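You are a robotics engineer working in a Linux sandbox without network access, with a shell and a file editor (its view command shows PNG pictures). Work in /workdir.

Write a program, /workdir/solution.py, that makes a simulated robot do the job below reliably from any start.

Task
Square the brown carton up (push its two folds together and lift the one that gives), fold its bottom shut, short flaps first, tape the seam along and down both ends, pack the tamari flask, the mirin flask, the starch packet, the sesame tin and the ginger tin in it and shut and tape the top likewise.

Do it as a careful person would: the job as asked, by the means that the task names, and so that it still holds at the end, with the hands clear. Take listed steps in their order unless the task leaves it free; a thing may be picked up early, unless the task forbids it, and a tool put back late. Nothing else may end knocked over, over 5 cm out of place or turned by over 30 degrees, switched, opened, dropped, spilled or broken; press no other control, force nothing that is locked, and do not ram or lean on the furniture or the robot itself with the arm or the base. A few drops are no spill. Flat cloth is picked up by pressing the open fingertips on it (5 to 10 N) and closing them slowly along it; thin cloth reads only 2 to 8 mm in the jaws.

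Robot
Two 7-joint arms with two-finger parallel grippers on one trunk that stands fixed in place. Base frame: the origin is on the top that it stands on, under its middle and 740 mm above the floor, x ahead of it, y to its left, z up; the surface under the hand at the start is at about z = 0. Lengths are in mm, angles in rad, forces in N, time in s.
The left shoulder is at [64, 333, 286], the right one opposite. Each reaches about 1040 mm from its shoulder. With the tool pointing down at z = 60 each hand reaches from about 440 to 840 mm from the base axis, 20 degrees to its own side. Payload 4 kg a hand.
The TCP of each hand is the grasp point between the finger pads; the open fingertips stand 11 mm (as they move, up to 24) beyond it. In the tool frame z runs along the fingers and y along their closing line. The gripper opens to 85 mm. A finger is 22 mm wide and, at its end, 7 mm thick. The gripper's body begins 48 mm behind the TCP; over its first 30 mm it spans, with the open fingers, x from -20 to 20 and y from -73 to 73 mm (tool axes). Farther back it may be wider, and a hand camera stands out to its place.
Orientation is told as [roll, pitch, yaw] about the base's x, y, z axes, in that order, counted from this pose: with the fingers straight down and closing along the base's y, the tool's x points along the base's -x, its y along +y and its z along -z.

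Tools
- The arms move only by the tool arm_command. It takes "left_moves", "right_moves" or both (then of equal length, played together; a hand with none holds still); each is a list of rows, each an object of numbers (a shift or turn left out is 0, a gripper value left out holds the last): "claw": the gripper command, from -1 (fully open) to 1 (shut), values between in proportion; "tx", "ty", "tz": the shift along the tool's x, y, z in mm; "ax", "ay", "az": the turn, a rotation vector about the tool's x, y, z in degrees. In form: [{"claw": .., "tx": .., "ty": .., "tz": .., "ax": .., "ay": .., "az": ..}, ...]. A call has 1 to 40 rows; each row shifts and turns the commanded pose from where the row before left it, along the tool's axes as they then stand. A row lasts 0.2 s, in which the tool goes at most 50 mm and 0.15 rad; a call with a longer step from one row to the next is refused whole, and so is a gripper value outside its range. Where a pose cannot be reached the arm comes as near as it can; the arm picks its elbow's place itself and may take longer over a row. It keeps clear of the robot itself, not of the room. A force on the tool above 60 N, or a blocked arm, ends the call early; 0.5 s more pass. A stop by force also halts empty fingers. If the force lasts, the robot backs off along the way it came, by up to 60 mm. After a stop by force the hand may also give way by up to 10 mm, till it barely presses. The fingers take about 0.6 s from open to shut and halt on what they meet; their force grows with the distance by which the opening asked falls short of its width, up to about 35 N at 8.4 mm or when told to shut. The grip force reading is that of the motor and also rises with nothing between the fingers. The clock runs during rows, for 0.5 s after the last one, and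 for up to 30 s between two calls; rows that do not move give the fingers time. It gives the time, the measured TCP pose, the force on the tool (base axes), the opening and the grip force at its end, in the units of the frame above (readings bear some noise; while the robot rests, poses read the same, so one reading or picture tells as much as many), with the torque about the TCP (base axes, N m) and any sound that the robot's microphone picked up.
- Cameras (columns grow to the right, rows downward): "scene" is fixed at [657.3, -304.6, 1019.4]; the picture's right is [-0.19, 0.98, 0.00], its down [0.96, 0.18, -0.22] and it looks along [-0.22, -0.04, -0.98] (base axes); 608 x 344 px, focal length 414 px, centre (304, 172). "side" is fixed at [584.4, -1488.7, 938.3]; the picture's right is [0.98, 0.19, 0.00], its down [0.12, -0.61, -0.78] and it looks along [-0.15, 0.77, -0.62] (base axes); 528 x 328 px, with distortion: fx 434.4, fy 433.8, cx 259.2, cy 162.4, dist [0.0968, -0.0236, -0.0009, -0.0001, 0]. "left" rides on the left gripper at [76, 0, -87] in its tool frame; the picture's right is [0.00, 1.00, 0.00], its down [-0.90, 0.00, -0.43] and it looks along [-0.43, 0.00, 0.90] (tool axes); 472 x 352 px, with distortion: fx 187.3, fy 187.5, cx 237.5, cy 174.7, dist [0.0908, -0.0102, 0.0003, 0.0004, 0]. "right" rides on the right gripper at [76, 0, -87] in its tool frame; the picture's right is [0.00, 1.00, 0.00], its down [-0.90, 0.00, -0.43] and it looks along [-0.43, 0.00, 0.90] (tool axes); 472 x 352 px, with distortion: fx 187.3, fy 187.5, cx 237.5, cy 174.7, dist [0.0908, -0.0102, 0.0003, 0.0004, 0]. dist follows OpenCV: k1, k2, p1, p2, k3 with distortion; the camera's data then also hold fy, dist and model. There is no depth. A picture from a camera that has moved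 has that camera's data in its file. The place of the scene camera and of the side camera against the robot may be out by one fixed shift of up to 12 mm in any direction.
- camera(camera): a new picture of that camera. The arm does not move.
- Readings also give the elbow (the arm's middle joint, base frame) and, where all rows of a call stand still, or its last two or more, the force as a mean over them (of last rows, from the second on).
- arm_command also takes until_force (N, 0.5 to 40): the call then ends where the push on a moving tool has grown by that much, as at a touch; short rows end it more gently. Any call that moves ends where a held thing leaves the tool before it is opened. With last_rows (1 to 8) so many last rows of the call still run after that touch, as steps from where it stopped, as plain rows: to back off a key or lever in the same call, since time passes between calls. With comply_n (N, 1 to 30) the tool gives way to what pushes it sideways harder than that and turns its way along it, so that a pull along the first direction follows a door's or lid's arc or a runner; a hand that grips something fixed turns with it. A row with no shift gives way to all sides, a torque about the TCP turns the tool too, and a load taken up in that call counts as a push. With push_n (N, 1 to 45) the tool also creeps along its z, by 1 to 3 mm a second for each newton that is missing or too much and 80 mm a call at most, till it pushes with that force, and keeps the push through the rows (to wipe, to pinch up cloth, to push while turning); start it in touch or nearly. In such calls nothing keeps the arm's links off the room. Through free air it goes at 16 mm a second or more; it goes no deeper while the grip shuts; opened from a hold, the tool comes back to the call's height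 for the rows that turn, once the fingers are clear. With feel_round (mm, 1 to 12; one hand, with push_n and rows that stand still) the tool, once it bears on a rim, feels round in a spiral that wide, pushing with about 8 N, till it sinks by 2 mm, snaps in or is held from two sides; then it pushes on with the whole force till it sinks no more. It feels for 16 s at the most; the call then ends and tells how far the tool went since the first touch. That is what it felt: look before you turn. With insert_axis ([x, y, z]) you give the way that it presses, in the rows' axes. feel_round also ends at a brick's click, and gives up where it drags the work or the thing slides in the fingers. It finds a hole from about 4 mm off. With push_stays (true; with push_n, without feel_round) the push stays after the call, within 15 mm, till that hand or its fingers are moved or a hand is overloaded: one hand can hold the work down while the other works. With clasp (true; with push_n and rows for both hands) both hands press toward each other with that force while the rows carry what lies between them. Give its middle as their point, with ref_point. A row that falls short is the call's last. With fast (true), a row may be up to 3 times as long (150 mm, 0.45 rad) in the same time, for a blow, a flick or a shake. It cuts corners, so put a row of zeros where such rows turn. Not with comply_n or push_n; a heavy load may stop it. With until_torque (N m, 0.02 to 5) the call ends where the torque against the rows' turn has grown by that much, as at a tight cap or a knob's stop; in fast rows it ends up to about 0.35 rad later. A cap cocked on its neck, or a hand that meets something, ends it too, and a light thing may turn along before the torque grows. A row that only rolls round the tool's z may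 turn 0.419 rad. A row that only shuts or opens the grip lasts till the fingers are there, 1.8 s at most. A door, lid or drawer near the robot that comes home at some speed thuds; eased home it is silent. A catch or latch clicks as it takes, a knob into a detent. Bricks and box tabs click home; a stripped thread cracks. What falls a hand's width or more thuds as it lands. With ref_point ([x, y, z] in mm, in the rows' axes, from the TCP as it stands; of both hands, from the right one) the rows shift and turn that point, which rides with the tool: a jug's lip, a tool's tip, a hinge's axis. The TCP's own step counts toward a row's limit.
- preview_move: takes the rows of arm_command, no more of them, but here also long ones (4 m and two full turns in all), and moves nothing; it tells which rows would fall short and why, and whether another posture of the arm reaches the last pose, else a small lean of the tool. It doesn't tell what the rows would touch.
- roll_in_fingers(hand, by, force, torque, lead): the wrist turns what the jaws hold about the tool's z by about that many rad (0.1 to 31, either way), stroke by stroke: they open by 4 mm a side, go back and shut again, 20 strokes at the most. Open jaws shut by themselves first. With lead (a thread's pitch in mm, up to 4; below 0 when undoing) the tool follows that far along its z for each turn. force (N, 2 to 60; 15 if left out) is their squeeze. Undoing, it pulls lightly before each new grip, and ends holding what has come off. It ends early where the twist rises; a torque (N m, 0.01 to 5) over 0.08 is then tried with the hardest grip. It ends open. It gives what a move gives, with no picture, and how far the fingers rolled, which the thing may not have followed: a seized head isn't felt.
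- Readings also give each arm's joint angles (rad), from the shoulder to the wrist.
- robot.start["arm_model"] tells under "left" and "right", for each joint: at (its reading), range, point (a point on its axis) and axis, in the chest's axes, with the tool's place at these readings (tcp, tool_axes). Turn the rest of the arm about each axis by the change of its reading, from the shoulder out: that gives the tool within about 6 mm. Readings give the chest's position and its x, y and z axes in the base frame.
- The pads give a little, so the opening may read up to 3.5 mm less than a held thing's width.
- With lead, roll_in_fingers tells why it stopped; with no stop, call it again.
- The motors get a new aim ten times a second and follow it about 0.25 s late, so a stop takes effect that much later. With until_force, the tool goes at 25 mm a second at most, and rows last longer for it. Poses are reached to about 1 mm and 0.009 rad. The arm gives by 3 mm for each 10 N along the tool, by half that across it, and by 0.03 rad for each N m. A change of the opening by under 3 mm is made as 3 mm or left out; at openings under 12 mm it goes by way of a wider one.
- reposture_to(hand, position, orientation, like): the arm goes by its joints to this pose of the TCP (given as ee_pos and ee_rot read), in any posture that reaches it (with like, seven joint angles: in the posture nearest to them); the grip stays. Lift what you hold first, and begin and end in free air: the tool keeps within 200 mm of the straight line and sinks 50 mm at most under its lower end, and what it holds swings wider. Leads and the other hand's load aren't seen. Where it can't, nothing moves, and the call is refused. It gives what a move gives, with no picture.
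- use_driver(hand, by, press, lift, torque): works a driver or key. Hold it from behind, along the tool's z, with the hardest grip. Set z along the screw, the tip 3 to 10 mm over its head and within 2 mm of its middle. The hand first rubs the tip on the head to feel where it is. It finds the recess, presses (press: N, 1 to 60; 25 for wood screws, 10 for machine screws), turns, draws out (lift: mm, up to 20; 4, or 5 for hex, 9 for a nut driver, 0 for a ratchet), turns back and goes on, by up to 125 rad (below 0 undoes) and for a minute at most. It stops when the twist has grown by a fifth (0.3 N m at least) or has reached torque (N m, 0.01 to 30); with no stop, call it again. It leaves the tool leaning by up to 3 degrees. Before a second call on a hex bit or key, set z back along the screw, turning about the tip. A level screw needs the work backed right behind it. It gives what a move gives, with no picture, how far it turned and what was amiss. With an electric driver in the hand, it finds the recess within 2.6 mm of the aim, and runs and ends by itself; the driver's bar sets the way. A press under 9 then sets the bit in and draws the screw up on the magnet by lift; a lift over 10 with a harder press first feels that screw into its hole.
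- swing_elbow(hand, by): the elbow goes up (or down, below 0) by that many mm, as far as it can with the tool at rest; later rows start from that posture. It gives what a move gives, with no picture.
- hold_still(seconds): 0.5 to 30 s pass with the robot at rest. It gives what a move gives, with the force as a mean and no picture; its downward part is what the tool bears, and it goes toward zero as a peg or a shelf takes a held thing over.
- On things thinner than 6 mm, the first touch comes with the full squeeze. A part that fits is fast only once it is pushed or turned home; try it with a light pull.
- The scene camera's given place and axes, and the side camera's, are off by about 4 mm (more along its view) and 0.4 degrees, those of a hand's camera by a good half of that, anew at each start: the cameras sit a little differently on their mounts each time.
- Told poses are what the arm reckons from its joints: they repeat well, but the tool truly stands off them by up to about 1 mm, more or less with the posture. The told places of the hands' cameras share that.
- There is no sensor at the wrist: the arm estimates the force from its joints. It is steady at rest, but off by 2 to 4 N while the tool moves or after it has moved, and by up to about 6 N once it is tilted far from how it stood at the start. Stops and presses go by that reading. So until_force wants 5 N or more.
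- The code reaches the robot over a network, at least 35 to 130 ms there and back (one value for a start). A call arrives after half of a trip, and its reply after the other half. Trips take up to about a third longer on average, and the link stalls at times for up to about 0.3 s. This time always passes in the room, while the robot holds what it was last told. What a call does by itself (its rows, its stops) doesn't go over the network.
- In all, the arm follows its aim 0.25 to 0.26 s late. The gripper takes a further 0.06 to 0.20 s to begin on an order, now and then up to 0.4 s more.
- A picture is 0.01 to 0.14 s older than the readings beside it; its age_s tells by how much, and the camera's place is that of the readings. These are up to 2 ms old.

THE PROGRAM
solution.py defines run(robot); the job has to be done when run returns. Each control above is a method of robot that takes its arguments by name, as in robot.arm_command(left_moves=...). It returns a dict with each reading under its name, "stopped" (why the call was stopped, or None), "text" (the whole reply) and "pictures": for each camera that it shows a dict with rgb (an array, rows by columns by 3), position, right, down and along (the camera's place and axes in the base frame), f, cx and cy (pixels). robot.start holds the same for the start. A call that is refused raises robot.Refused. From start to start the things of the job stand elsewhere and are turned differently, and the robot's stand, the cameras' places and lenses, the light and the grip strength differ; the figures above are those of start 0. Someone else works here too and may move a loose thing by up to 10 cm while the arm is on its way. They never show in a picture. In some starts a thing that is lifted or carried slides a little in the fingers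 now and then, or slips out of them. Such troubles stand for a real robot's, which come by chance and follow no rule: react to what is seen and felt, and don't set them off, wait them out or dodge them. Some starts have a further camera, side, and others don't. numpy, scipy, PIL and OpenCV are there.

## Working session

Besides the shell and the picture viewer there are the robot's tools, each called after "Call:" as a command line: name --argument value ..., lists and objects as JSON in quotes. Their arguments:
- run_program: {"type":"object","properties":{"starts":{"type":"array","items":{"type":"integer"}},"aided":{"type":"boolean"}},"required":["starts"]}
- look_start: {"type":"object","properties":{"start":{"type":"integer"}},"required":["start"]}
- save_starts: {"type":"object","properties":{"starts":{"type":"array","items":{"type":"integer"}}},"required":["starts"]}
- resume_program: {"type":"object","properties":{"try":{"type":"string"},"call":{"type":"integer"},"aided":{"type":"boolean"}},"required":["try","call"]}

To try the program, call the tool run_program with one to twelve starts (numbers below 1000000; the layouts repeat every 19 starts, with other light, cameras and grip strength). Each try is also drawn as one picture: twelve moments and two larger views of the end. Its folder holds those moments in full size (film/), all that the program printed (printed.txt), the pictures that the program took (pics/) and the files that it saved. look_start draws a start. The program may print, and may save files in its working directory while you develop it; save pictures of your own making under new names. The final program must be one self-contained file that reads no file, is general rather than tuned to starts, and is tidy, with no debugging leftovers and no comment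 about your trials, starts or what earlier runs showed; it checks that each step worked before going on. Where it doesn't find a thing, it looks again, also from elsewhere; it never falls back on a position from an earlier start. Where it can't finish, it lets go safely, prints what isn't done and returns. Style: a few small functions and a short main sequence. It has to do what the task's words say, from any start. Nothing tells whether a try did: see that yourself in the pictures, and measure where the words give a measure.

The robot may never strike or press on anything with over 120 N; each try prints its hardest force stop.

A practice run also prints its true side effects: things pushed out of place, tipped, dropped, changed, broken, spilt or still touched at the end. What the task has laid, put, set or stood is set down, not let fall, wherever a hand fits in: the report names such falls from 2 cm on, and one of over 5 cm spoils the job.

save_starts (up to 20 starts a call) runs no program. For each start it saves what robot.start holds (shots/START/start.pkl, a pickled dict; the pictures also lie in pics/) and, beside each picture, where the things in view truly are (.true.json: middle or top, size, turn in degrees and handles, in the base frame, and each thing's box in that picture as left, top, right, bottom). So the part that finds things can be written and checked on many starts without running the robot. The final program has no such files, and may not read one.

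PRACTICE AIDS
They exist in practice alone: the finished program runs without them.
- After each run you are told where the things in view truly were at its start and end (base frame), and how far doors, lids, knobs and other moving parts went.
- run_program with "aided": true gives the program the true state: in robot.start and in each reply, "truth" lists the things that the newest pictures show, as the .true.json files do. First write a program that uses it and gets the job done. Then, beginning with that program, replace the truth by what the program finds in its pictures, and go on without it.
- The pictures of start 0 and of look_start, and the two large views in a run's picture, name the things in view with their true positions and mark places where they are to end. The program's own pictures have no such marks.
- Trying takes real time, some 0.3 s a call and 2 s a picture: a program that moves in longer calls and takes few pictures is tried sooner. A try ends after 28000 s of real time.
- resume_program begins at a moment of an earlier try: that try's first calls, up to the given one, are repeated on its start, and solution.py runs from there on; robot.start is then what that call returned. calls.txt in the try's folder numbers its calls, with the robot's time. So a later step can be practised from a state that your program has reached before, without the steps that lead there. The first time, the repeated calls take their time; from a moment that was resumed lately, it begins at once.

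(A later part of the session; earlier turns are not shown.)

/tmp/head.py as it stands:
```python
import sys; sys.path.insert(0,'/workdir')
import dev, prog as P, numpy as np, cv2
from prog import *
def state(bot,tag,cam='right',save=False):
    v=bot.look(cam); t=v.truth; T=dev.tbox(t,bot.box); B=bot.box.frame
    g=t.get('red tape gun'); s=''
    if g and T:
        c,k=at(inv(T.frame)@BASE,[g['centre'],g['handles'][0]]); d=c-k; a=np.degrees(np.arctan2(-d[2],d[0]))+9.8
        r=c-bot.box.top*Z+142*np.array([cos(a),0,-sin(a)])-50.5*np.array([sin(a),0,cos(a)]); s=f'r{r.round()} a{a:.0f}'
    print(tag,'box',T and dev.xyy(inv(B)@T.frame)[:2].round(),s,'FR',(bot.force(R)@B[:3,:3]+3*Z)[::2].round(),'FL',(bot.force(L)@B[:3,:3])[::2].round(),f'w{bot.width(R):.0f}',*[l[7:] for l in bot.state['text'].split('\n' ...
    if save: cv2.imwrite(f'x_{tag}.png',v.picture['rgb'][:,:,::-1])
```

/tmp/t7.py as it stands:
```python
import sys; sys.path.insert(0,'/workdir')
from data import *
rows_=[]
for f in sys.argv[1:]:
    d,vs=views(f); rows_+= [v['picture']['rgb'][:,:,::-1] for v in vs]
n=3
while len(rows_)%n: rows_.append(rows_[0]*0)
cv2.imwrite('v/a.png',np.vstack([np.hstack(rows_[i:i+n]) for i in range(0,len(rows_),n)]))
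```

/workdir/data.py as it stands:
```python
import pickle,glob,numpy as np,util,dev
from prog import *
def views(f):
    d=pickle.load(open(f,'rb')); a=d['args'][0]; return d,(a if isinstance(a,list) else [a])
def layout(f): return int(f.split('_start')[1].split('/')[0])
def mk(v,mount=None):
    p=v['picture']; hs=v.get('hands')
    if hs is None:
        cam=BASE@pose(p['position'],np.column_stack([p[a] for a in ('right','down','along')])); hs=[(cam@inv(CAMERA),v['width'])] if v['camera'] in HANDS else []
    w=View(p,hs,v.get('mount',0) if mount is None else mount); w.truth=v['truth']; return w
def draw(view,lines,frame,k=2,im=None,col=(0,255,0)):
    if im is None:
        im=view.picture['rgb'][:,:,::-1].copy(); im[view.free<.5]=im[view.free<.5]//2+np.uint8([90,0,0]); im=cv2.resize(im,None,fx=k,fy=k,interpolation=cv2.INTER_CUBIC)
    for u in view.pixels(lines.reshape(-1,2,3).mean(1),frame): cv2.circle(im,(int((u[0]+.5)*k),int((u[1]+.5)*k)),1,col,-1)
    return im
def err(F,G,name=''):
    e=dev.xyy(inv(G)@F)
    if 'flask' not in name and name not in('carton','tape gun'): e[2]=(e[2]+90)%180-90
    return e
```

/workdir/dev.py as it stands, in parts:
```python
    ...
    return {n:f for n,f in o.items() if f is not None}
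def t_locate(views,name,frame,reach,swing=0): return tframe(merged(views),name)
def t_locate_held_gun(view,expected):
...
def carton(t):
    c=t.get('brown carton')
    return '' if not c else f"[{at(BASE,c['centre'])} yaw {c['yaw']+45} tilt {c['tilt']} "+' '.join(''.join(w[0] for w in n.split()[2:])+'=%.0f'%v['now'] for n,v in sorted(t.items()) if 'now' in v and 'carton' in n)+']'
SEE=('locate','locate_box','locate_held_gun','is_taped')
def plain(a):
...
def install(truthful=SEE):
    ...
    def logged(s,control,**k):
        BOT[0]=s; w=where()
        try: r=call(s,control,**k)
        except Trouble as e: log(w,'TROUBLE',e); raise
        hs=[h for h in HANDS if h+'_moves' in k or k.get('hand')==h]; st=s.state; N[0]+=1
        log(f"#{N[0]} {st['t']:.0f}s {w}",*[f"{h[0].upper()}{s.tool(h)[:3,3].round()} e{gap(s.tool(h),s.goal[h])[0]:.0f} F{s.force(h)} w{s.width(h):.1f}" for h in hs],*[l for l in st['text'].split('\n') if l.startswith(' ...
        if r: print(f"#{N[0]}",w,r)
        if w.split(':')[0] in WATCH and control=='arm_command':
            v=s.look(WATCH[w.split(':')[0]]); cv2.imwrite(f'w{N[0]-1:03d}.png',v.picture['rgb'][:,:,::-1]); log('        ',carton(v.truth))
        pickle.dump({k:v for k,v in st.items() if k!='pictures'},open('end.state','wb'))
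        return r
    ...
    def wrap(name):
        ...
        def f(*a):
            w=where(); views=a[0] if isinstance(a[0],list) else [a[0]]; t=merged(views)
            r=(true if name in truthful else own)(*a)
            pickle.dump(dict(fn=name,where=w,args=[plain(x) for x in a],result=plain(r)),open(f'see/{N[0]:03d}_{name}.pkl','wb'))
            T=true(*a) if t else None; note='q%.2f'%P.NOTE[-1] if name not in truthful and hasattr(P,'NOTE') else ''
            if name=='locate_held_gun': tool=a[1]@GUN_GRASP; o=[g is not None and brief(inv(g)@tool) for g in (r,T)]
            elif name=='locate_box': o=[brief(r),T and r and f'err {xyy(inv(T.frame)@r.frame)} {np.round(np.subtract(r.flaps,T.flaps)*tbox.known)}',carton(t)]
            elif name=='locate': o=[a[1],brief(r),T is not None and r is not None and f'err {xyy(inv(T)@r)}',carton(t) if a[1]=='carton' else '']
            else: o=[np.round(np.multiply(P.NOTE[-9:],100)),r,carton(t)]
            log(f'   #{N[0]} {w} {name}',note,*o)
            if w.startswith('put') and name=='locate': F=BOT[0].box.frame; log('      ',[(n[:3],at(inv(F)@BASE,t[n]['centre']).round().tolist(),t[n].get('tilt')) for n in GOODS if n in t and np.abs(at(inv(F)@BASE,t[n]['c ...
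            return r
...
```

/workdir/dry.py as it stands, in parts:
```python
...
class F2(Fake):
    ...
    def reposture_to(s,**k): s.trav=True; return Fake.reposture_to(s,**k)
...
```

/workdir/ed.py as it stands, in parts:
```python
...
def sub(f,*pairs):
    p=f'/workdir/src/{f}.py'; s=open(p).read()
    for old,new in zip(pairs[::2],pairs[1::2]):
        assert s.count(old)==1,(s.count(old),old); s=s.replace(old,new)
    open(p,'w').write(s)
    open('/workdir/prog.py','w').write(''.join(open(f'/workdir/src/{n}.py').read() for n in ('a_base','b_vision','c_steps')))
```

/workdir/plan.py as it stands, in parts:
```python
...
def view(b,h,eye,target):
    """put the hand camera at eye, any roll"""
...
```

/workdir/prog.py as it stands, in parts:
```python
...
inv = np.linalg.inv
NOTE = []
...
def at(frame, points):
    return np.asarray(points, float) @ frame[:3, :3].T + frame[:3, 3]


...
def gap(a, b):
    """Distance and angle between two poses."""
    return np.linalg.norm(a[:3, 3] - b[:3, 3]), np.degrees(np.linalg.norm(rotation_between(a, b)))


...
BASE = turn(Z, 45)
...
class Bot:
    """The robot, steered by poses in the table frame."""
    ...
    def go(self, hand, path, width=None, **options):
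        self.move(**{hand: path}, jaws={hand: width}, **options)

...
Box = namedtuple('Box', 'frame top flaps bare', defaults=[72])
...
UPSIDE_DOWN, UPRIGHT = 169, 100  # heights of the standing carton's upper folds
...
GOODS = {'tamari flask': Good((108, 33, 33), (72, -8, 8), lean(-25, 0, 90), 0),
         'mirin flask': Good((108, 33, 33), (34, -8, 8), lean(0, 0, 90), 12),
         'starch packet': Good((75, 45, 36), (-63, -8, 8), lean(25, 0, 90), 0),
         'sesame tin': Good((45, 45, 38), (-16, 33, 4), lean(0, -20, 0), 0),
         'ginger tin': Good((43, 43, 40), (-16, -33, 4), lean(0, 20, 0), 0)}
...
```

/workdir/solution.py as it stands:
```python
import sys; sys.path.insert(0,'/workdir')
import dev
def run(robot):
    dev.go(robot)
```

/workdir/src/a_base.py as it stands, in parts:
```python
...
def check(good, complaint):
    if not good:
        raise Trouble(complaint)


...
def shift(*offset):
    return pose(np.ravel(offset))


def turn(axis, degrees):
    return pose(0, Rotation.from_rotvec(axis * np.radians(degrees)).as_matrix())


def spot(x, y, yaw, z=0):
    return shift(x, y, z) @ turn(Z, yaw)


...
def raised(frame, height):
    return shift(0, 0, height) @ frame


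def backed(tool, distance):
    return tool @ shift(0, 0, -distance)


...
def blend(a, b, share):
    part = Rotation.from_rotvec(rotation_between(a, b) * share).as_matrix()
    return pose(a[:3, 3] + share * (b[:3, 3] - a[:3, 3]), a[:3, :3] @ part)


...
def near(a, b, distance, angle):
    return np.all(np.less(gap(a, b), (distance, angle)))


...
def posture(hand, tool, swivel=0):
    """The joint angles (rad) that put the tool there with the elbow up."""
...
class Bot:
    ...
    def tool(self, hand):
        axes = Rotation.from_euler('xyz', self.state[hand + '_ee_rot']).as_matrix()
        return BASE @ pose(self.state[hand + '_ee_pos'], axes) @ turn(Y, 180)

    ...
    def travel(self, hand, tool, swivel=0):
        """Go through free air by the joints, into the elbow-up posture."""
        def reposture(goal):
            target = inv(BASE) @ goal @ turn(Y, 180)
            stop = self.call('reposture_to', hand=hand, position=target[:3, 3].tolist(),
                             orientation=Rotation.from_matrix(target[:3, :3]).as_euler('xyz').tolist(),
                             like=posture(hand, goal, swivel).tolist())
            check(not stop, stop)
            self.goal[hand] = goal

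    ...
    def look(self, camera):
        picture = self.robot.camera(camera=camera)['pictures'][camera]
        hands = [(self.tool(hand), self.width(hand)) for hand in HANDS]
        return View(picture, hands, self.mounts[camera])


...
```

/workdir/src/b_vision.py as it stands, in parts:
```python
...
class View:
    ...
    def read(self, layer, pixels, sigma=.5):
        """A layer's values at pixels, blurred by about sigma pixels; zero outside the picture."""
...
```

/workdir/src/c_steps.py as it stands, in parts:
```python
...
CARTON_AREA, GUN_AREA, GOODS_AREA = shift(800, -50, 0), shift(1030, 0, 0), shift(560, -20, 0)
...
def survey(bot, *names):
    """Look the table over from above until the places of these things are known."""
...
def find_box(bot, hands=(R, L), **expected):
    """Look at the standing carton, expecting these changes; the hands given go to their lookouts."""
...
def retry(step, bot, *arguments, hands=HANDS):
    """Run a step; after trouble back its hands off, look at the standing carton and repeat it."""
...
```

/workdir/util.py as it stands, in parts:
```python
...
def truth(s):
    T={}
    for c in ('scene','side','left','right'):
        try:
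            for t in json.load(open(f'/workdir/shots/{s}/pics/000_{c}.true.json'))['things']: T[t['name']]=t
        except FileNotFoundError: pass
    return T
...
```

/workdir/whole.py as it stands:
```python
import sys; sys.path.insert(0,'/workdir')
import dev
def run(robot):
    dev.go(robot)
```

```bash
cd /workdir; python - <<'E'
s=open('dev.py').read()
s=s.replace("SEE=('locate','locate_box','locate_held_gun','is_taped')","""def t_slide_in_jaws(view,name,tool,grasp):
    t=view.truth.get(name)
    return t and at(inv(tool)@BASE,t['centre'])-at(inv(grasp),[0,0,GOODS[name].size[2]/2])
SEE=('locate','locate_box','locate_held_gun','is_taped','slide_in_jaws')""")
s=s.replace("note='q%.2f'%P.NOTE[-1] if name not in truthful and hasattr(P,'NOTE') else ''","note='q%.2f'%np.ravel(P.NOTE[-1])[0] if name not in truthful and hasattr(P,'NOTE') else ''")
s=s.replace("            else: o=[np.round(np.multiply(P.NOTE[-9:],100)),r,carton(t)]","            elif name=='slide_in_jaws': o=[a[1],r,np.array(P.NOTE[-1][1:]),'true',T]\n            else: o=[np.round(np.multiply(P.NOTE[-3:],100)),r,carton(t)]")
s=s.replace("w.startswith('put') and name=='locate'","w.startswith('is_packed') and name=='locate'")
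s=s.replace("""e{gap(s.tool(h),s.goal[h])[0]:.0f} F""","""e{gap(s.tool(h),s.goal[h])[0]*(control=='arm_command'):.0f} F""")
open('dev.py','w').write(s)
E
grep -n "pack:\|survey:" runs/078_start221/log.txt | head -20 | cut -c1-120; grep -n "pack_good" runs/078_start221/log.txt | head -2| cut -c1-120;  sed -n 160,168p runs/078_start221/log.txt | cut -c1-200; sed -n 172,176p runs/078_start221/calls.txt | cut -c1-150
```

```text
5:#4 15s survey:609 R[ 767. -146.  324.] e0 F[0. 0. 0.] w85.0 
6:#5 28s survey:614 R[ 703. -173.  363.] e80 F[ 0.9  1.3 -0.1] w85.0 
7:#7 31s survey:614 R[845. -92. 367.] e163 F[-0.8  0.4  1.4] w85.0 
8:   #8 survey:617 locate q0.39 carton [ 816.6 -116.4    6.6] err [-0.7  2.9  0.6] 
75:#77 196s survey:609 R[341. 102. 368.] e1 F[-1.1  1.8 -0.1] w84.7 
76:#78 205s survey:614 R[ 925. -122.  358.] e625 F[1.  2.3 0.1] w84.7 
77:#80 207s survey:614 R[905. -58. 288.] e97 F[ 1.1  2.2 -0.5] w84.7 
78:   #81 survey:617 locate q0.43 tape gun [1037.5   15.7   93.2] False 
143:#149 381s survey:609 R[341. 101. 368.] e1 F[0.4 2.2 0. ] w85.0 
144:#150 392s survey:614 R[ 462. -142.  364.] e272 F[ 1.   1.8 -0.3] w85.0 
145:#152 394s survey:614 R[605. -63. 367.] e163 F[0.8 1.9 1.6] w85.0 
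146:   #153 survey:617 locate q0.28 tamari flask [ 540.9 -202.2    6. ] err [-1.3  2.2  1. ] 
147:   #153 survey:617 locate q0.08 mirin flask [561.2  12.8  39. ] err [ 1.6  2.4 -1. ] 
148:   #153 survey:617 locate q0.06 starch packet [447.2 -79.2  49.6] err [ -0.3  -0.7 178.6] 
149:   #153 survey:617 locate q0.26 sesame tin [ 424.   100.1 -109.8] err [   1.     0.7 -179.8] 
150:   #153 survey:617 locate q0.45 ginger tin [598.2 138.2 -94.8] err [   1.     0.1 -178.8] 
174:#179 486s pack_good:1177 L[-30. 270. 400.] e210 F[ 2.3  0.7 -0.5] w84.7 
224:#229 568s pack_good:1177 L[-30. 270. 400.] e0 F[ 2.3  0.1 -0.3] w84.7 
#163 432s find_box:648 R[341. 101. 368.] e200 F[ 0.6  3.7 -0.4] w85.0 
#164 434s find_box:647 L[223. 277. 224.] e0 F[2.1 1.  0.1] w85.0 
#165 440s find_box:648 L[178. 254. 370.] e154 F[2.1 1.2 0.6] w85.0 
   #167 find_box:649 locate_box q0.63 [212.6 177.5  84.8] [-2  2  4  0] err [2.  1.2 0.8] [-2.  2.  3. -1.] [[142.1 181.7  50. ] yaw 84.0 tilt 90 btf=1 bw=91 fbf=90 ftf=1 ltf=-0 lw=89 rbf=90 rtf=-0 rw
#168 443s bend_long_flaps:1089 L[178. 254. 369.] e1 F[2.1 1.3 0.6] w0.0 R[341. 101. 368.] e0 F[ 0.4  3.3 -0.5] w0.0 
#169 448s bend_long_flaps:1090 R[275. 172. 231.] e168 F[0.4 2.2 0.9] w0.0 
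#170 457s bend_long_flaps:1091 L[150. 179. 230.] e160 F[1.7 1.6 0.4] w0.0 
#171 465s bend_long_flaps:1092 L[102. 183. 161.] e0 F[2.  1.1 0.4] w0.0 R[323. 167. 160.] e1 F[1.1 2.5 0.8] w0.0 
#172 466s bend_long_flaps:1093 L[ 68. 185. 232.] e0 F[2.4 1.1 0.4] w0.0 R[356. 164. 232.] e1 F[ 0.4  1.2 -0.4] w0.0 
172 466.3 s arm_command
173 468.1 s arm_command
174 474.1 s reposture_to
175 475.5 s arm_command
176 483.8 s reposture_to
```

```bash
cd /workdir; python /tmp/t7.py runs/078_start221/see/153_locate.pkl; cat /tmp/head.py - > solution.py <<'E'
def main(robot):
    bot=Bot(robot); bot.box=Box(spot(200,178,85),UPRIGHT,(0,0,-52,-52)); find_box(bot); survey(bot,*GOODS)
    real=P.choose_grasp; offs={'tamari flask':[-40,-15],'mirin flask':[33,18],'starch packet':[-30,27],'sesame tin':[0],'ginger tin':[0]}
    pk=P.pick
    def pick(bot,name):
        d=offs[name].pop(0) if offs[name] else 0
        P.choose_grasp=lambda *a: real(*a)@shift(d,0,0)
        f,g=pk(bot,name); print(name,'offset',d); return f,g@shift(-d,0,0)
    P.pick=pick
    for name in GOODS: retry(pack_good,bot,name)
def run(robot): dev.RUN.append('078_start221'); dev.go(robot,main)
E
```

```text
(no output)
```

View /workdir/v/a.png

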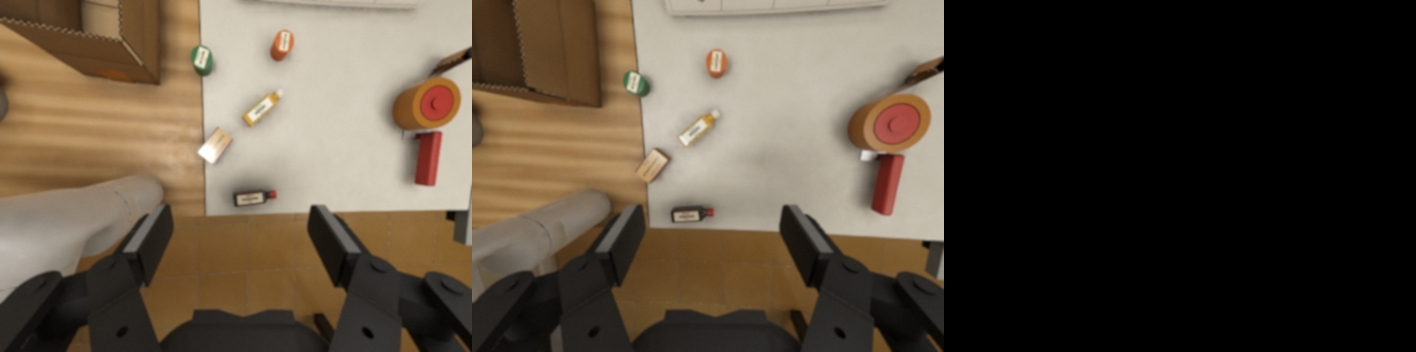

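Call:
resume_program --try "078_start221" --call 177 --aided true

```text
start 221: the program ran to its end; ended at 869 s after 200 calls; force stops 0; side effects: none; picture: runs/079_start221/film.png
truly, at the start (base frame, mm): tamari flask middle [239.0, -528.0, 17.0], turned -40.0 degrees; brown carton inside top [413.0, -651.0, 74.0], turned -39.0 degrees; mirin flask middle [404.0, -390.0, 17.0], turned -5.0 degrees; starch packet middle [260.0, -373.0, 18.0], turned -174.0 degrees; sesame tin middle [370.0, -230.0, 19.0], turned 25.0 degrees; ginger tin middle [520.0, -326.0, 20.0], turned 39.0 degrees; brown carton left wall middle [416.0, -600.0, 8.0], turned to 2.0 degrees (shut 90.0, open 0.0); brown carton left bottom flap middle [366.0, -662.0, 8.0], turned to 0.0 degrees (shut 90.0, open 0.0); brown carton front bottom flap middle [387.0, -684.0, 2.0], turned to 0.0 degrees (shut 90.0, open 0.0); brown carton left top flap middle [466.0, -537.0, 8.0], turned to 0.0 degrees (shut 90.0, open 0.0); brown carton back wall middle [548.0, -706.0, 11.0], turned to 178.0 degrees (shut 90.0, open 0.0); brown carton front top flap middle [492.0, -553.0, 2.0], turned to 0.0 degrees (shut 90.0, open 0.0); brown carton back bottom flap middle [496.0, -772.0, 11.0], turned to 0.0 degrees (shut 90.0, open 0.0); brown carton back top flap middle [601.0, -641.0, 11.0], turned to 0.0 degrees (shut 90.0, open 0.0); brown carton right wall middle [572.0, -725.0, 4.0], turned to 2.0 degrees (shut 90.0, open 0.0); brown carton right bottom flap middle [521.0, -788.0, 4.0], turned to -0.0 degrees (shut 90.0, open 0.0)
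truly, at the end (base frame, mm): brown carton middle [236.0, 20.0, 50.0], turned 39.0 degrees; tamari flask middle [352.0, 12.0, 24.0], turned 129.0 degrees; brown carton inside top [282.0, -35.0, 8.0], turned 39.0 degrees; mirin flask middle [313.0, -18.0, 24.0], turned 130.0 degrees; starch packet middle [234.0, -82.0, 25.0], turned -53.0 degrees; sesame tin middle [251.0, -12.0, 24.0], turned 67.0 degrees; ginger tin middle [298.0, -72.0, 25.0], turned 70.0 degrees; brown carton back top flap middle [347.0, -111.0, 120.0], turned to -52.3 degrees (shut 90.0, open 0.0); brown carton right top flap middle [362.0, 31.0, 130.0], turned to -1.0 degrees (shut 90.0, open 0.0); brown carton left top flap middle [204.0, -99.0, 130.0], turned to -0.2 degrees (shut 90.0, open 0.0); brown carton front top flap middle [219.0, 42.0, 121.0], turned to -50.1 degrees (shut 90.0, open 0.0); brown carton back wall middle [329.0, -89.0, 50.0], turned to 91.0 degrees (shut 90.0, open 0.0); brown carton right wall middle [361.0, 30.0, 50.0], turned to 89.0 degrees (shut 90.0, open 0.0); brown carton left wall middle [204.0, -99.0, 50.0], turned to 89.0 degrees (shut 90.0, open 0.0); brown carton back bottom flap middle [306.0, -62.0, 2.0], turned to 90.1 degrees (shut 90.0, open 0.0); brown carton right bottom flap middle [334.0, 7.0, 6.0], turned to 89.8 degrees (shut 90.0, open 0.0)
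truly, parts that move: brown carton left wall turns from 90 (shut) to 0 (open) degrees: 2 at the start, 2 to 134.4 on the way, 89 at the end; brown carton left bottom flap turns from 90 (shut) to 0 (open) degrees: 0 at the start, 0 to 130.8 on the way, 89.8 at the end; brown carton front bottom flap turns from 90 (shut) to 0 (open) degrees: 0 at the start, -3.5 to 90.5 on the way, 90.2 at the end; brown carton left top flap turns from 90 (shut) to 0 (open) degrees: 0 at the start, -0.2 to 0.1 on the way, -0.2 at the end; brown carton back wall turns from 90 (shut) to 0 (open) degrees: 178 at the start, 45.6 to 178 on the way, 91 at the end; brown carton front top flap turns from 90 (shut) to 0 (open) degrees: 0 at the start, -55 to 6.1 on the way, -50.1 at the end; brown carton back bottom flap turns from 90 (shut) to 0 (open) degrees: 0 at the start, -61.3 to 90.3 on the way, 90.1 at the end; brown carton back top flap turns from 90 (shut) to 0 (open) degrees: 0 at the start, -52.4 to 2.3 on the way, -52.3 at the end
tamari flask offset -40
Trying again: a move was refused: it found no way there; nothing moved.
#21 back_off:674 stopped in row 4 (right hand): the force on the tool changed by as much as was asked; the commanded pose now lies on the row's line, as far along as the tool got
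tamari flask offset -15
mirin flask offset 33
Trying again: the mirin flask slid in the fingers.
mirin flask offset 18
starch packet offset -30
#110 set_down:1169 stopped in row 13 (right hand): the force on the tool changed by as much as was asked; the commanded pose now lies on the row's line, as far along as the tool got
Trying again: the starch packet slid in the fingers.
starch packet offset 27
Trying again: the starch packet slid in the fingers.
starch packet offset 0
sesame tin offset 0
ginger tin offset 0
done
```

```bash
cd /workdir; sed -n 1,45p runs/079_start221/log.txt | cut -c1-190 | sed 's/; the commanded.*//' | sed -n 8,36p; grep -n "slide_in\|is_packed.*locate\|^       \[" runs/079_start221/log.txt | cut -c1-220
```

```text
#10 501s survey:627 R[604. -62. 368.] e0 F[-0.4  2.1  0.1] w84.7 
   #11 survey:630 locate q0.28 tamari flask [ 541.2 -202.3    6.3] err [-1.   2.2  1.3] 
   #11 survey:630 locate q0.08 mirin flask [561.2  12.4  39. ] err [ 1.5  2.1 -1. ] 
   #11 survey:630 locate q0.01 starch packet [ 447.2  -78.9 -129.5] err [-0.5 -0.9 -0.5] 
   #11 survey:630 locate q0.26 sesame tin [ 423.9  100.  -109.4] err [   0.8    0.7 -179.4] 
   #11 survey:630 locate q0.45 ginger tin [598.3 138.2  85.7] err [ 1.  -0.   1.7] 
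#12 513s pack_good:1210 L[-30. 270. 401.] e0 F[1.7 1.6 0. ] w84.7 
#13 514s pick:1153 R[604. -62. 367.] e0 F[-0.6  2.   0.1] w84.7 
#14 518s close_in:645 R[ 501. -207.  148.] e0 F[0.7 3.3 0.5] w84.7 
   #15 close_in:646 locate q0.62 tamari flask [ 542.8 -202.5    5.3] err [0.6 1.8 0.3] 
#16 519s pick:1156 R[ 502. -206.   88.] e1 F[-0.6  1.2  1.8] w52.8 
#17 522s pick:1157 R[ 504. -206.   38.] e1 F[-0.8  1.3  0.8] w52.8 
#18 524s pick:1159 R[ 503. -206.   38.] e1 F[-0.9  3.   0.7] w33.2 
#19 526s pick:1163 R[ 502. -207.  248.] e1 F[ 0.8  2.2 -2.8] w33.2 
put:1186 TROUBLE a move was refused: it found no way there; nothing moved
put:1186 TROUBLE a move was refused: it found no way there; nothing moved
#20 534s back_off:674 R[ 503. -206.   48.] e2 F[ 0.6  2.8 -1. ] w33.2 
#21 536s back_off:674 R[ 502. -205.   38.] e0 F[0.1 2.5 1.9] w33.2 stopped in row 4 (right hand): the force on the tool changed by as much as was asked
#22 537s back_off:679 R[ 502. -206.   38.] e1 F[ 1.1  2.8 -0.7] w45.1 
#23 539s back_off:683 R[ 475. -204.  217.] e1 F[ 0.4  2.7 -0.9] w45.1 
#24 540s find_box:660 R[ 475. -204.  217.] e1 F[ 0.6  3.  -0.2] w85.0 
#25 547s find_box:661 R[341. 101. 368.] e0 F[1.3 1.5 0.2] w85.0 
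#26 548s find_box:660 L[-30. 270. 401.] e0 F[1.6 2.1 1.3] w84.7 
#27 550s find_box:661 L[178. 254. 369.] e0 F[ 1.  -0.1  0.1] w84.7 
   #29 find_box:662 locate_box q0.58 [226.  175.3  85.2] [  0   2 -48 -50] err [ 1.5 -1.   0.2] [0. 2. 2. 2.] [[153.4 180.3  50. ] yaw 85.0 tilt 90 btf=-52 bw=91 fbf=90 ftf=-50 ltf=-0 lw=89 
#30 552s pack_good:1210 L[-30. 270. 399.] e0 F[ 1.4  0.4 -0.1] w84.7 
#31 562s is_packed:1204 R[269. 171. 227.] e0 F[1.3 2.6 0.5] w85.0 
   #32 is_packed:1205 locate q-0.47 tamari flask None False 
       []
35:   #32 is_packed:1205 locate q-0.47 tamari flask None False 
36:       []
50:   #47 put:1189 slide_in_jaws q0.70 tamari flask 15 [15.   1.2] true [14.7 -0.3  0.6]
57:   #54 is_packed:1205 locate q0.32 tamari flask [239.9 255.5 175.4] err [0.5 0.5 0.4] 
58:       [('tam', [81.0, -8.0, 24.0], 0)]
68:   #64 put:1189 slide_in_jaws q1.09 mirin flask -36 [-36.    1.1] true [-33.4   0.8   0.6]
92:   #89 put:1189 slide_in_jaws q0.85 mirin flask -21 [-21.    1.1] true [-17.7   0.1  -0.8]
100:   #97 is_packed:1205 locate q0.31 mirin flask [233.  208.5 175.2] err [1.1 0.2 0.2] 
101:       [('tam', [83.0, -8.0, 24.0], 0), ('mir', [34.0, -5.0, 24.0], 0)]
111:   #107 put:1189 slide_in_jaws q0.66 starch packet 30 [30.   0.6] true [29.1 -0.4  0.5]
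135:   #132 put:1189 slide_in_jaws q0.27 starch packet -27 [-27.    0.5] true [-29.4  -0.8   1.1]
159:   #157 put:1189 slide_in_jaws q-0.12 starch packet 0 [0.  0.4] true [-1.2 -0.2  0. ]
166:   #164 is_packed:1205 locate q0.06 starch packet [223.7 108.8 171.7] err [ -0.5   0.5 179.7] 
167:       [('tam', [82.0, -7.0, 24.0], 0), ('mir', [33.0, -5.0, 24.0], 0), ('sta', [-68.0, -5.0, 25.0], 0)]
177:   #174 put:1189 slide_in_jaws q-0.90 sesame tin 0 [0.  1.2] true [-1.1  0.5  0.9]
184:   #181 is_packed:1205 locate q0.26 sesame tin [186.4 171.  111.4] err [ 1.7 -1.2 -0.6] 
185:       [('tam', [82.0, -9.0, 24.0], 0), ('mir', [33.0, -7.0, 24.0], 0), ('sta', [-69.0, -5.0, 25.0], 0), ('ses', [-11.0, 38.0, 24.0], 5)]
195:   #191 put:1189 slide_in_jaws q-1.03 ginger tin 0 [0.  1.3] true [-0.3  0.1  0.7]
202:   #198 is_packed:1205 locate q0.22 ginger tin [261.5 162.4 -64. ] err [   2.4   -0.9 -179. ] 
203:       [('tam', [82.0, -8.0, 24.0], 0), ('mir', [33.0, -6.0, 24.0], 0), ('sta', [-69.0, -5.0, 25.0], 0), ('ses', [-11.0, 38.0, 24.0], 5), ('gin', [-13.0, -38.0, 25.0], 6)]
```

```bash
cd /workdir; sed -n 194,199p runs/079_start221/calls.txt; cat /tmp/head.py - > solution.py <<'E'
def main(robot):
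    bot=Bot(robot); print(np.round(bot.state['right_joint angles'],2), np.round(posture(R,bot.tool(R)),2), bot.tool(R)[:3,3])
    size,slot,att,_=GOODS['tamari flask']; T=backed(spot(226,175,85)@shift(slot[0],slot[1],24)@att,215+20); T0=bot.tool(R)
    def rep(goal,like=True):
        target = inv(BASE) @ goal @ turn(Y, 180); k=dict(like=posture(R, goal).tolist()) if like else {}
        print('to',goal[:3,3].round(),np.round(posture(R,goal),2),end=' ')
        try:
            bot.state=r=robot.reposture_to(hand=R, position=target[:3, 3].tolist(), orientation=Rotation.from_matrix(target[:3, :3]).as_euler('xyz').tolist(),**k); print('ok',np.round(r['right_joint angles'],2)); return True
        except robot.Refused as e: print(e)
    for g in (T,raised(blend(T0,T,.5),50),blend(T0,T,.5),blend(T0,T,.25),raised(T0,60),blend(T0,T,.05)):
        if rep(g): break
    rep(T)
def run(robot): dev.RUN.append('078_start221'); dev.go(robot,main)
E
```

```text
194 522.4 s arm_command
195 524.1 s arm_command
196 525.8 s arm_command
197 534.5 s arm_command
198 535.8 s arm_command
199 536.7 s arm_command
```

Call:
resume_program --try "079_start221" --call 196 --aided true

```text
start 221: the program ran to its end; ended at 536 s after 7 calls; force stops 0; side effects: pk tamari is still touched; picture: runs/080_start221/film.png
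truly, at the start (base frame, mm): tamari flask middle [239.0, -528.0, 17.0], turned -40.0 degrees; brown carton inside top [413.0, -651.0, 74.0], turned -39.0 degrees; mirin flask middle [404.0, -390.0, 17.0], turned -5.0 degrees; starch packet middle [260.0, -373.0, 18.0], turned -174.0 degrees; sesame tin middle [370.0, -230.0, 19.0], turned 25.0 degrees; ginger tin middle [520.0, -326.0, 20.0], turned 39.0 degrees; brown carton left wall middle [416.0, -600.0, 8.0], turned to 2.0 degrees (shut 90.0, open 0.0); brown carton left bottom flap middle [366.0, -662.0, 8.0], turned to 0.0 degrees (shut 90.0, open 0.0); brown carton front bottom flap middle [387.0, -684.0, 2.0], turned to 0.0 degrees (shut 90.0, open 0.0); brown carton left top flap middle [466.0, -537.0, 8.0], turned to 0.0 degrees (shut 90.0, open 0.0); brown carton back wall middle [548.0, -706.0, 11.0], turned to 178.0 degrees (shut 90.0, open 0.0); brown carton front top flap middle [492.0, -553.0, 2.0], turned to 0.0 degrees (shut 90.0, open 0.0); brown carton back bottom flap middle [496.0, -772.0, 11.0], turned to 0.0 degrees (shut 90.0, open 0.0); brown carton back top flap middle [601.0, -641.0, 11.0], turned to 0.0 degrees (shut 90.0, open 0.0); brown carton right wall middle [572.0, -725.0, 4.0], turned to 2.0 degrees (shut 90.0, open 0.0); brown carton right bottom flap middle [521.0, -788.0, 4.0], turned to -0.0 degrees (shut 90.0, open 0.0)
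truly, at the end (base frame, mm): brown carton middle [236.0, 19.0, 50.0], turned 40.0 degrees; tamari flask middle [250.0, -24.0, 217.0], turned 129.0 degrees; brown carton inside top [282.0, -36.0, 8.0], turned 40.0 degrees; mirin flask middle [404.0, -390.0, 17.0], turned -5.0 degrees; starch packet middle [260.0, -373.0, 18.0], turned -174.0 degrees; sesame tin middle [370.0, -230.0, 19.0], turned 25.0 degrees; ginger tin middle [520.0, -326.0, 20.0], turned 39.0 degrees; brown carton left top flap middle [204.0, -101.0, 130.0], turned to -0.2 degrees (shut 90.0, open 0.0); brown carton back top flap middle [348.0, -112.0, 120.0], turned to -52.4 degrees (shut 90.0, open 0.0); brown carton front top flap middle [218.0, 40.0, 121.0], turned to -50.1 degrees (shut 90.0, open 0.0); brown carton right top flap middle [361.0, 30.0, 130.0], turned to -0.4 degrees (shut 90.0, open 0.0); brown carton back wall middle [330.0, -90.0, 50.0], turned to 91.0 degrees (shut 90.0, open 0.0); brown carton left wall middle [205.0, -101.0, 50.0], turned to 89.0 degrees (shut 90.0, open 0.0); brown carton right wall middle [361.0, 30.0, 50.0], turned to 89.0 degrees (shut 90.0, open 0.0); brown carton left bottom flap middle [232.0, -78.0, 6.0], turned to 89.9 degrees (shut 90.0, open 0.0); brown carton back bottom flap middle [307.0, -63.0, 2.0], turned to 90.1 degrees (shut 90.0, open 0.0)
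truly, parts that move: brown carton left wall turns from 90 (shut) to 0 (open) degrees: 2 at the start, 2 to 89 on the way, 89 at the end; brown carton left bottom flap turns from 90 (shut) to 0 (open) degrees: 0 at the start, 0 to 89.9 on the way, 89.9 at the end; brown carton front bottom flap turns from 90 (shut) to 0 (open) degrees: 0 at the start, 0 to 90.2 on the way, 90.2 at the end; brown carton left top flap turns from 90 (shut) to 0 (open) degrees: 0 at the start, -0.2 to 0 on the way, -0.2 at the end; brown carton back wall turns from 90 (shut) to 0 (open) degrees: 178 at the start, 91 to 178 on the way, 91 at the end; brown carton front top flap turns from 90 (shut) to 0 (open) degrees: 0 at the start, -50.1 to 0 on the way, -50.1 at the end; brown carton back bottom flap turns from 90 (shut) to 0 (open) degrees: 0 at the start, 0 to 90.1 on the way, 90.1 at the end; brown carton back top flap turns from 90 (shut) to 0 (open) degrees: 0 at the start, -52.4 to 0 on the way, -52.4 at the end
[-2.3  0.6 -2.   2.1  0.6  1.3 -0.7] [-0.9 -0.1  0.   2.2 -0.   1.1  0.2] [ 502.3 -206.5  247.6]
to [232. 147. 237.] [ 1.1 -0.1 -0.   2.3  0.3  0.5  1. ] it found no way there; nothing moved
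to [367. -30. 292.] [ 0.6 -0.5 -0.   2.3  0.2  1.1  0.2] it found no way there; nothing moved
to [367. -30. 242.] [ 0.6 -0.5 -0.   2.4  0.2  0.9  0.1] it found no way there; nothing moved
to [ 435. -118.  245.] [-0.3 -0.4  0.   2.4  0.   1.   0.4] it found no way there; nothing moved
to [ 502. -207.  308.] [-0.9 -0.2  0.   2.  -0.   1.3  0.2] it found no way there; nothing moved
to [ 489. -189.  247.] [-0.8 -0.2 -0.   2.2 -0.   1.1  0.2] it found no way there; nothing moved
to [232. 147. 237.] [ 1.1 -0.1 -0.   2.3  0.3  0.5  1. ] ok [ 1.  -0.1 -0.   2.3  0.3  0.5  1. ]
done
```

```bash
cd /workdir; cat > /tmp/e2.py <<'E'
import sys; sys.path.insert(0,'/workdir')
from ed import sub
sub('a_base',
'''        if not near(self.goal[hand], tool, .1, .1):
            try:
                reposture(tool)
            except Blocked:
                reposture(raised(blend(self.goal[hand], tool, .5), 50))
                reposture(tool)
''','''        halfway = raised(blend(self.goal[hand], tool, .5), 50)
        for goal in (tool, halfway, tool, tool) * 3:  # the robot does not always find a way at once
            if near(self.goal[hand], tool, .1, .1):
                return
            with suppress(Blocked):
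                reposture(goal)
        check(near(self.goal[hand], tool, .1, .1), f'the {hand} arm finds no way')
''')
sub('b_vision',
'''def locate(views, name, middle, reach, swing=180):''','''def locate(views, name, middle, reach, swing=180, doubt=0):''',
"return frame if rating > look.least else None","return frame if rating > look.least - doubt else None")
sub('c_steps',
'''    rounds = [(usual, first, 250), (usual, second, 340)]
    rounds += [(area, first, 340) for area in (GOODS_AREA, CARTON_AREA) if area is not usual]
''','''    rounds = [(usual, first, 250, 0), (usual, second, 340, 0)]
    rounds += [(area, first, 340, 0) for area in (GOODS_AREA, CARTON_AREA) if area is not usual]
    rounds += [(usual, first + second, 340, .15)]
''',
"for area, stations, reach in rounds:","for area, stations, reach, doubt in rounds:",
"locate(views, name, area, reach)","locate(views, name, area, reach, 180, doubt)",
"seen = locate([bot.look(R)], name, expected, 110, 40)","seen = locate([bot.look(R)], name, expected, 110, 40, doubt)",
'''    for _ in range(4):
        if name not in bot.places:''','''    for doubt in (0, 0, .05, .1, .1):
        if name not in bot.places:''',
'''    bot.go(R, raised(grasp, 210))
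    return''','''    bot.go(R, raised(grasp, 80))
    bot.travel(R, raised(grasp, 210))
    return''',
"def is_packed(bot, name):","def is_packed(bot, name, doubt=0):",
"raised(bot.box.frame, 8), 80) is not None","raised(bot.box.frame, 8), 80, 180, doubt) is not None",
"check(is_packed(bot, name), f","check(is_packed(bot, name, .12), f")
E
python /tmp/e2.py; sed -i 's/def t_locate(views,name,frame,reach,swing=0)/def t_locate(views,name,*a)/' dev.py
cat > build.sh <<'E'
cd /workdir; cat src/a_base.py src/b_vision.py src/c_steps.py > prog.py; grep -v "NOTE" prog.py > final.py
E
sh build.sh; python -c "import final"; cp whole.py solution.py
```

```text
(no output)
```

Call:
run_program --starts '[228,229,230,231,232,233,234,235,236,237]' --aided true

```text
start 228: the program ran to its end; ended at 966 s after 367 calls; force stops 0; side effects: none; picture: runs/081_start228/film.png
truly, at the start (base frame, mm): brown carton middle [523.0, -475.0, 2.0], turned -57.0 degrees; tamari flask middle [268.0, -482.0, 17.0], turned 43.0 degrees; brown carton inside top [488.0, -498.0, 74.0], turned -57.0 degrees; mirin flask middle [250.0, -356.0, 17.0], turned -156.0 degrees; starch packet middle [463.0, -264.0, 18.0], turned 158.0 degrees; sesame tin middle [423.0, -347.0, 19.0], turned 56.0 degrees; ginger tin middle [330.0, -392.0, 20.0], turned -159.0 degrees; brown carton back bottom flap middle [528.0, -638.0, 11.0], turned to 0.0 degrees (shut 90.0, open 0.0); brown carton front bottom flap middle [453.0, -520.0, 2.0], turned to 0.0 degrees (shut 90.0, open 0.0); brown carton left bottom flap middle [440.0, -493.0, 8.0], turned to 0.0 degrees (shut 90.0, open 0.0); brown carton right bottom flap middle [548.0, -661.0, 4.0], turned to -0.0 degrees (shut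 90.0, open 0.0); brown carton back wall middle [599.0, -592.0, 11.0], turned to 178.0 degrees (shut 90.0, open 0.0); brown carton left wall middle [507.0, -449.0, 8.0], turned to 2.0 degrees (shut 90.0, open 0.0); brown carton right wall middle [615.0, -618.0, 4.0], turned to 2.0 degrees (shut 90.0, open 0.0); brown carton back top flap middle [669.0, -547.0, 11.0], turned to 0.0 degrees (shut 90.0, open 0.0); brown carton left top flap middle [574.0, -406.0, 8.0], turned to 0.0 degrees (shut 90.0, open 0.0)
truly, at the end (base frame, mm): brown carton middle [208.0, -56.0, 50.0], turned 74.0 degrees; tamari flask middle [305.0, -2.0, 24.0], turned 165.0 degrees; brown carton inside top [277.0, -75.0, 8.0], turned 74.0 degrees; mirin flask middle [286.0, -42.0, 24.0], turned -15.0 degrees; starch packet middle [269.0, -137.0, 25.0], turned -15.0 degrees; sesame tin middle [240.0, -77.0, 24.0], turned 137.0 degrees; ginger tin middle [317.0, -96.0, 25.0], turned -73.0 degrees; red tape gun middle [723.0, -707.0, 29.0], turned 35.0 degrees; brown carton right top flap middle [296.0, -11.0, 94.0], turned to 90.0 degrees (shut 90.0, open 0.0); chicken chunk middle [891.0, -870.0, 20.0], turned -163.0 degrees; brown carton front top flap middle [243.0, -66.0, 98.0], turned to 90.3 degrees (shut 90.0, open 0.0); brown carton back top flap middle [313.0, -83.0, 98.0], turned to 90.3 degrees (shut 90.0, open 0.0); skewer brace middle [963.0, -802.0, 7.0], turned 15.0 degrees; chicken chunk middle [840.0, -921.0, 20.0], turned 135.0 degrees; brown carton right wall middle [305.0, 24.0, 50.0], turned to 88.9 degrees (shut 90.0, open 0.0); brown carton left top flap middle [260.0, -138.0, 94.0], turned to 90.0 degrees (shut 90.0, open 0.0)
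truly, parts that move: brown carton back bottom flap turns from 90 (shut) to 0 (open) degrees: 0 at the start, -60.2 to 90.3 on the way, 90 at the end; brown carton front bottom flap turns from 90 (shut) to 0 (open) degrees: 0 at the start, -3.1 to 90.4 on the way, 90 at the end; brown carton left bottom flap turns from 90 (shut) to 0 (open) degrees: 0 at the start, 0 to 130.7 on the way, 89.7 at the end; brown carton right bottom flap turns from 90 (shut) to 0 (open) degrees: -0 at the start, -0 to 130 on the way, 89.7 at the end; brown carton back wall turns from 90 (shut) to 0 (open) degrees: 178 at the start, 45.5 to 178 on the way, 91.1 at the end; brown carton left wall turns from 90 (shut) to 0 (open) degrees: 2 at the start, 2 to 134.5 on the way, 88.9 at the end; brown carton right wall turns from 90 (shut) to 0 (open) degrees: 2 at the start, 2 to 134.5 on the way, 88.9 at the end; brown carton back top flap turns from 90 (shut) to 0 (open) degrees: 0 at the start, -52.1 to 90.3 on the way, 90.3 at the end
The carton is packed and taped shut.
done

start 229: the program ran to its end; ended at 937 s after 366 calls; force stops 0; side effects: none; picture: runs/081_start229/film.png
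truly, at the start (base frame, mm): tamari flask middle [279.0, -423.0, 17.0], turned 156.0 degrees; brown carton inside top [406.0, -619.0, 74.0], turned -30.0 degrees; mirin flask middle [372.0, -335.0, 17.0], turned 154.0 degrees; starch packet middle [532.0, -375.0, 18.0], turned -147.0 degrees; sesame tin middle [458.0, -278.0, 19.0], turned -152.0 degrees; ginger tin middle [243.0, -510.0, 20.0], turned 68.0 degrees; brown carton left wall middle [402.0, -568.0, 8.0], turned to 2.0 degrees (shut 90.0, open 0.0); brown carton left top flap middle [442.0, -499.0, 8.0], turned to 0.0 degrees (shut 90.0, open 0.0); brown carton front top flap middle [470.0, -511.0, 2.0], turned to 0.0 degrees (shut 90.0, open 0.0); brown carton left bottom flap middle [361.0, -636.0, 8.0], turned to 0.0 degrees (shut 90.0, open 0.0); brown carton front bottom flap middle [385.0, -655.0, 2.0], turned to 0.0 degrees (shut 90.0, open 0.0); brown carton back wall middle [548.0, -654.0, 11.0], turned to 178.0 degrees (shut 90.0, open 0.0); brown carton back top flap middle [591.0, -582.0, 11.0], turned to 0.0 degrees (shut 90.0, open 0.0); brown carton back bottom flap middle [505.0, -726.0, 11.0], turned to 0.0 degrees (shut 90.0, open 0.0); brown carton right wall middle [574.0, -669.0, 4.0], turned to 2.0 degrees (shut 90.0, open 0.0); brown carton right top flap middle [615.0, -600.0, 4.0], turned to -0.0 degrees (shut 90.0, open 0.0)
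truly, at the end (base frame, mm): brown carton middle [211.0, -57.0, 50.0], turned 75.0 degrees; tamari flask middle [306.0, 4.0, 24.0], turned -12.0 degrees; brown carton inside top [280.0, -76.0, 8.0], turned 75.0 degrees; mirin flask middle [292.0, -45.0, 24.0], turned -14.0 degrees; starch packet middle [272.0, -141.0, 25.0], turned -16.0 degrees; sesame tin middle [240.0, -76.0, 24.0], turned -76.0 degrees; ginger tin middle [314.0, -96.0, 25.0], turned -165.0 degrees; red tape gun middle [702.0, -727.0, 29.0], turned 45.0 degrees; brown carton right top flap middle [299.0, -11.0, 94.0], turned to 90.0 degrees (shut 90.0, open 0.0); chicken chunk middle [891.0, -870.0, 20.0], turned -163.0 degrees; brown carton front top flap middle [245.0, -67.0, 98.0], turned to 90.3 degrees (shut 90.0, open 0.0); brown carton back top flap middle [316.0, -84.0, 98.0], turned to 90.3 degrees (shut 90.0, open 0.0); chicken chunk middle [840.0, -921.0, 20.0], turned 135.0 degrees; skewer brace middle [963.0, -802.0, 7.0], turned 15.0 degrees; brown carton right wall middle [308.0, 23.0, 50.0], turned to 89.0 degrees (shut 90.0, open 0.0); brown carton left top flap middle [263.0, -139.0, 94.0], turned to 90.0 degrees (shut 90.0, open 0.0)
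truly, parts that move: brown carton left wall turns from 90 (shut) to 0 (open) degrees: 2 at the start, 2 to 134.5 on the way, 89 at the end; brown carton left top flap turns from 90 (shut) to 0 (open) degrees: 0 at the start, -0.2 to 129.3 on the way, 90 at the end; brown carton front top flap turns from 90 (shut) to 0 (open) degrees: 0 at the start, -53.7 to 90.9 on the way, 90.3 at the end; brown carton left bottom flap turns from 90 (shut) to 0 (open) degrees: 0 at the start, 0 to 129.9 on the way, 89.7 at the end; brown carton front bottom flap turns from 90 (shut) to 0 (open) degrees: 0 at the start, -2.8 to 90.4 on the way, 90 at the end; brown carton back wall turns from 90 (shut) to 0 (open) degrees: 178 at the start, 45.5 to 178 on the way, 91 at the end; brown carton back top flap turns from 90 (shut) to 0 (open) degrees: 0 at the start, -51.8 to 90.3 on the way, 90.3 at the end; brown carton back bottom flap turns from 90 (shut) to 0 (open) degrees: 0 at the start, -60.3 to 90.3 on the way, 90 at the end
The carton is packed and taped shut.
done

start 230: the program ran to its end; ended at 1223 s after 491 calls; force stops 0; side effects: none; picture: runs/081_start230/film.png
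truly, at the start (base frame, mm): brown carton middle [477.0, -697.0, 2.0], turned -41.0 degrees; tamari flask middle [335.0, -547.0, 17.0], turned -66.0 degrees; brown carton inside top [450.0, -728.0, 74.0], turned -41.0 degrees; mirin flask middle [315.0, -410.0, 17.0], turned 115.0 degrees; starch packet middle [429.0, -491.0, 18.0], turned 138.0 degrees; sesame tin middle [404.0, -359.0, 19.0], turned 169.0 degrees; ginger tin middle [549.0, -486.0, 20.0], turned 151.0 degrees; brown carton left wall middle [455.0, -677.0, 8.0], turned to 2.0 degrees (shut 90.0, open 0.0); brown carton left top flap middle [507.0, -616.0, 8.0], turned to 0.0 degrees (shut 90.0, open 0.0); brown carton left bottom flap middle [402.0, -737.0, 8.0], turned to 0.0 degrees (shut 90.0, open 0.0); brown carton front top flap middle [532.0, -633.0, 2.0], turned to 0.0 degrees (shut 90.0, open 0.0); brown carton front bottom flap middle [422.0, -760.0, 2.0], turned to 0.0 degrees (shut 90.0, open 0.0); brown carton back wall middle [583.0, -788.0, 11.0], turned to 178.0 degrees (shut 90.0, open 0.0); brown carton back top flap middle [638.0, -725.0, 11.0], turned to 0.0 degrees (shut 90.0, open 0.0); brown carton back bottom flap middle [528.0, -852.0, 11.0], turned to 0.0 degrees (shut 90.0, open 0.0); brown carton right wall middle [606.0, -808.0, 4.0], turned to 2.0 degrees (shut 90.0, open 0.0)
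truly, at the end (base frame, mm): brown carton middle [207.0, -63.0, 50.0], turned 76.0 degrees; tamari flask middle [306.0, -3.0, 24.0], turned 165.0 degrees; brown carton inside top [277.0, -80.0, 8.0], turned 76.0 degrees; mirin flask middle [295.0, -51.0, 24.0], turned -15.0 degrees; starch packet middle [270.0, -147.0, 25.0], turned -14.0 degrees; sesame tin middle [238.0, -82.0, 24.0], turned -109.0 degrees; ginger tin middle [309.0, -99.0, 24.0], turned -96.0 degrees; red tape gun middle [815.0, -757.0, 29.0], turned 50.0 degrees; brown carton right top flap middle [292.0, -17.0, 94.0], turned to 90.0 degrees (shut 90.0, open 0.0); skewer brace middle [1033.0, -872.0, 7.0], turned 15.0 degrees; brown carton front top flap middle [242.0, -72.0, 98.0], turned to 90.3 degrees (shut 90.0, open 0.0); chicken chunk middle [962.0, -940.0, 20.0], turned -163.0 degrees; brown carton back top flap middle [312.0, -91.0, 98.0], turned to 90.3 degrees (shut 90.0, open 0.0); brown carton right wall middle [302.0, 17.0, 50.0], turned to 90.9 degrees (shut 90.0, open 0.0); chicken chunk middle [911.0, -991.0, 20.0], turned 135.0 degrees; brown carton left top flap middle [262.0, -146.0, 94.0], turned to 90.0 degrees (shut 90.0, open 0.0)
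truly, parts that move: brown carton left wall turns from 90 (shut) to 0 (open) degrees: 2 at the start, 2 to 134.2 on the way, 90.9 at the end; brown carton left top flap turns from 90 (shut) to 0 (open) degrees: 0 at the start, -0.6 to 129.3 on the way, 90 at the end; brown carton left bottom flap turns from 90 (shut) to 0 (open) degrees: 0 at the start, 0 to 130.8 on the way, 89.7 at the end; brown carton front top flap turns from 90 (shut) to 0 (open) degrees: 0 at the start, -52.9 to 90.4 on the way, 90.3 at the end; brown carton front bottom flap turns from 90 (shut) to 0 (open) degrees: 0 at the start, -4.6 to 90.4 on the way, 90 at the end; brown carton back wall turns from 90 (shut) to 0 (open) degrees: 178 at the start, 45.8 to 178 on the way, 89.1 at the end; brown carton back top flap turns from 90 (shut) to 0 (open) degrees: 0 at the start, -56.1 to 90.3 on the way, 90.3 at the end; brown carton back bottom flap turns from 90 (shut) to 0 (open) degrees: 0 at the start, -59 to 90.3 on the way, 90 at the end
Trying again: the tape does not hold the seam.
#419 stow_gun:987 stopped in row 8 (right hand): the held thing left the tool; the commanded pose is now the measured one
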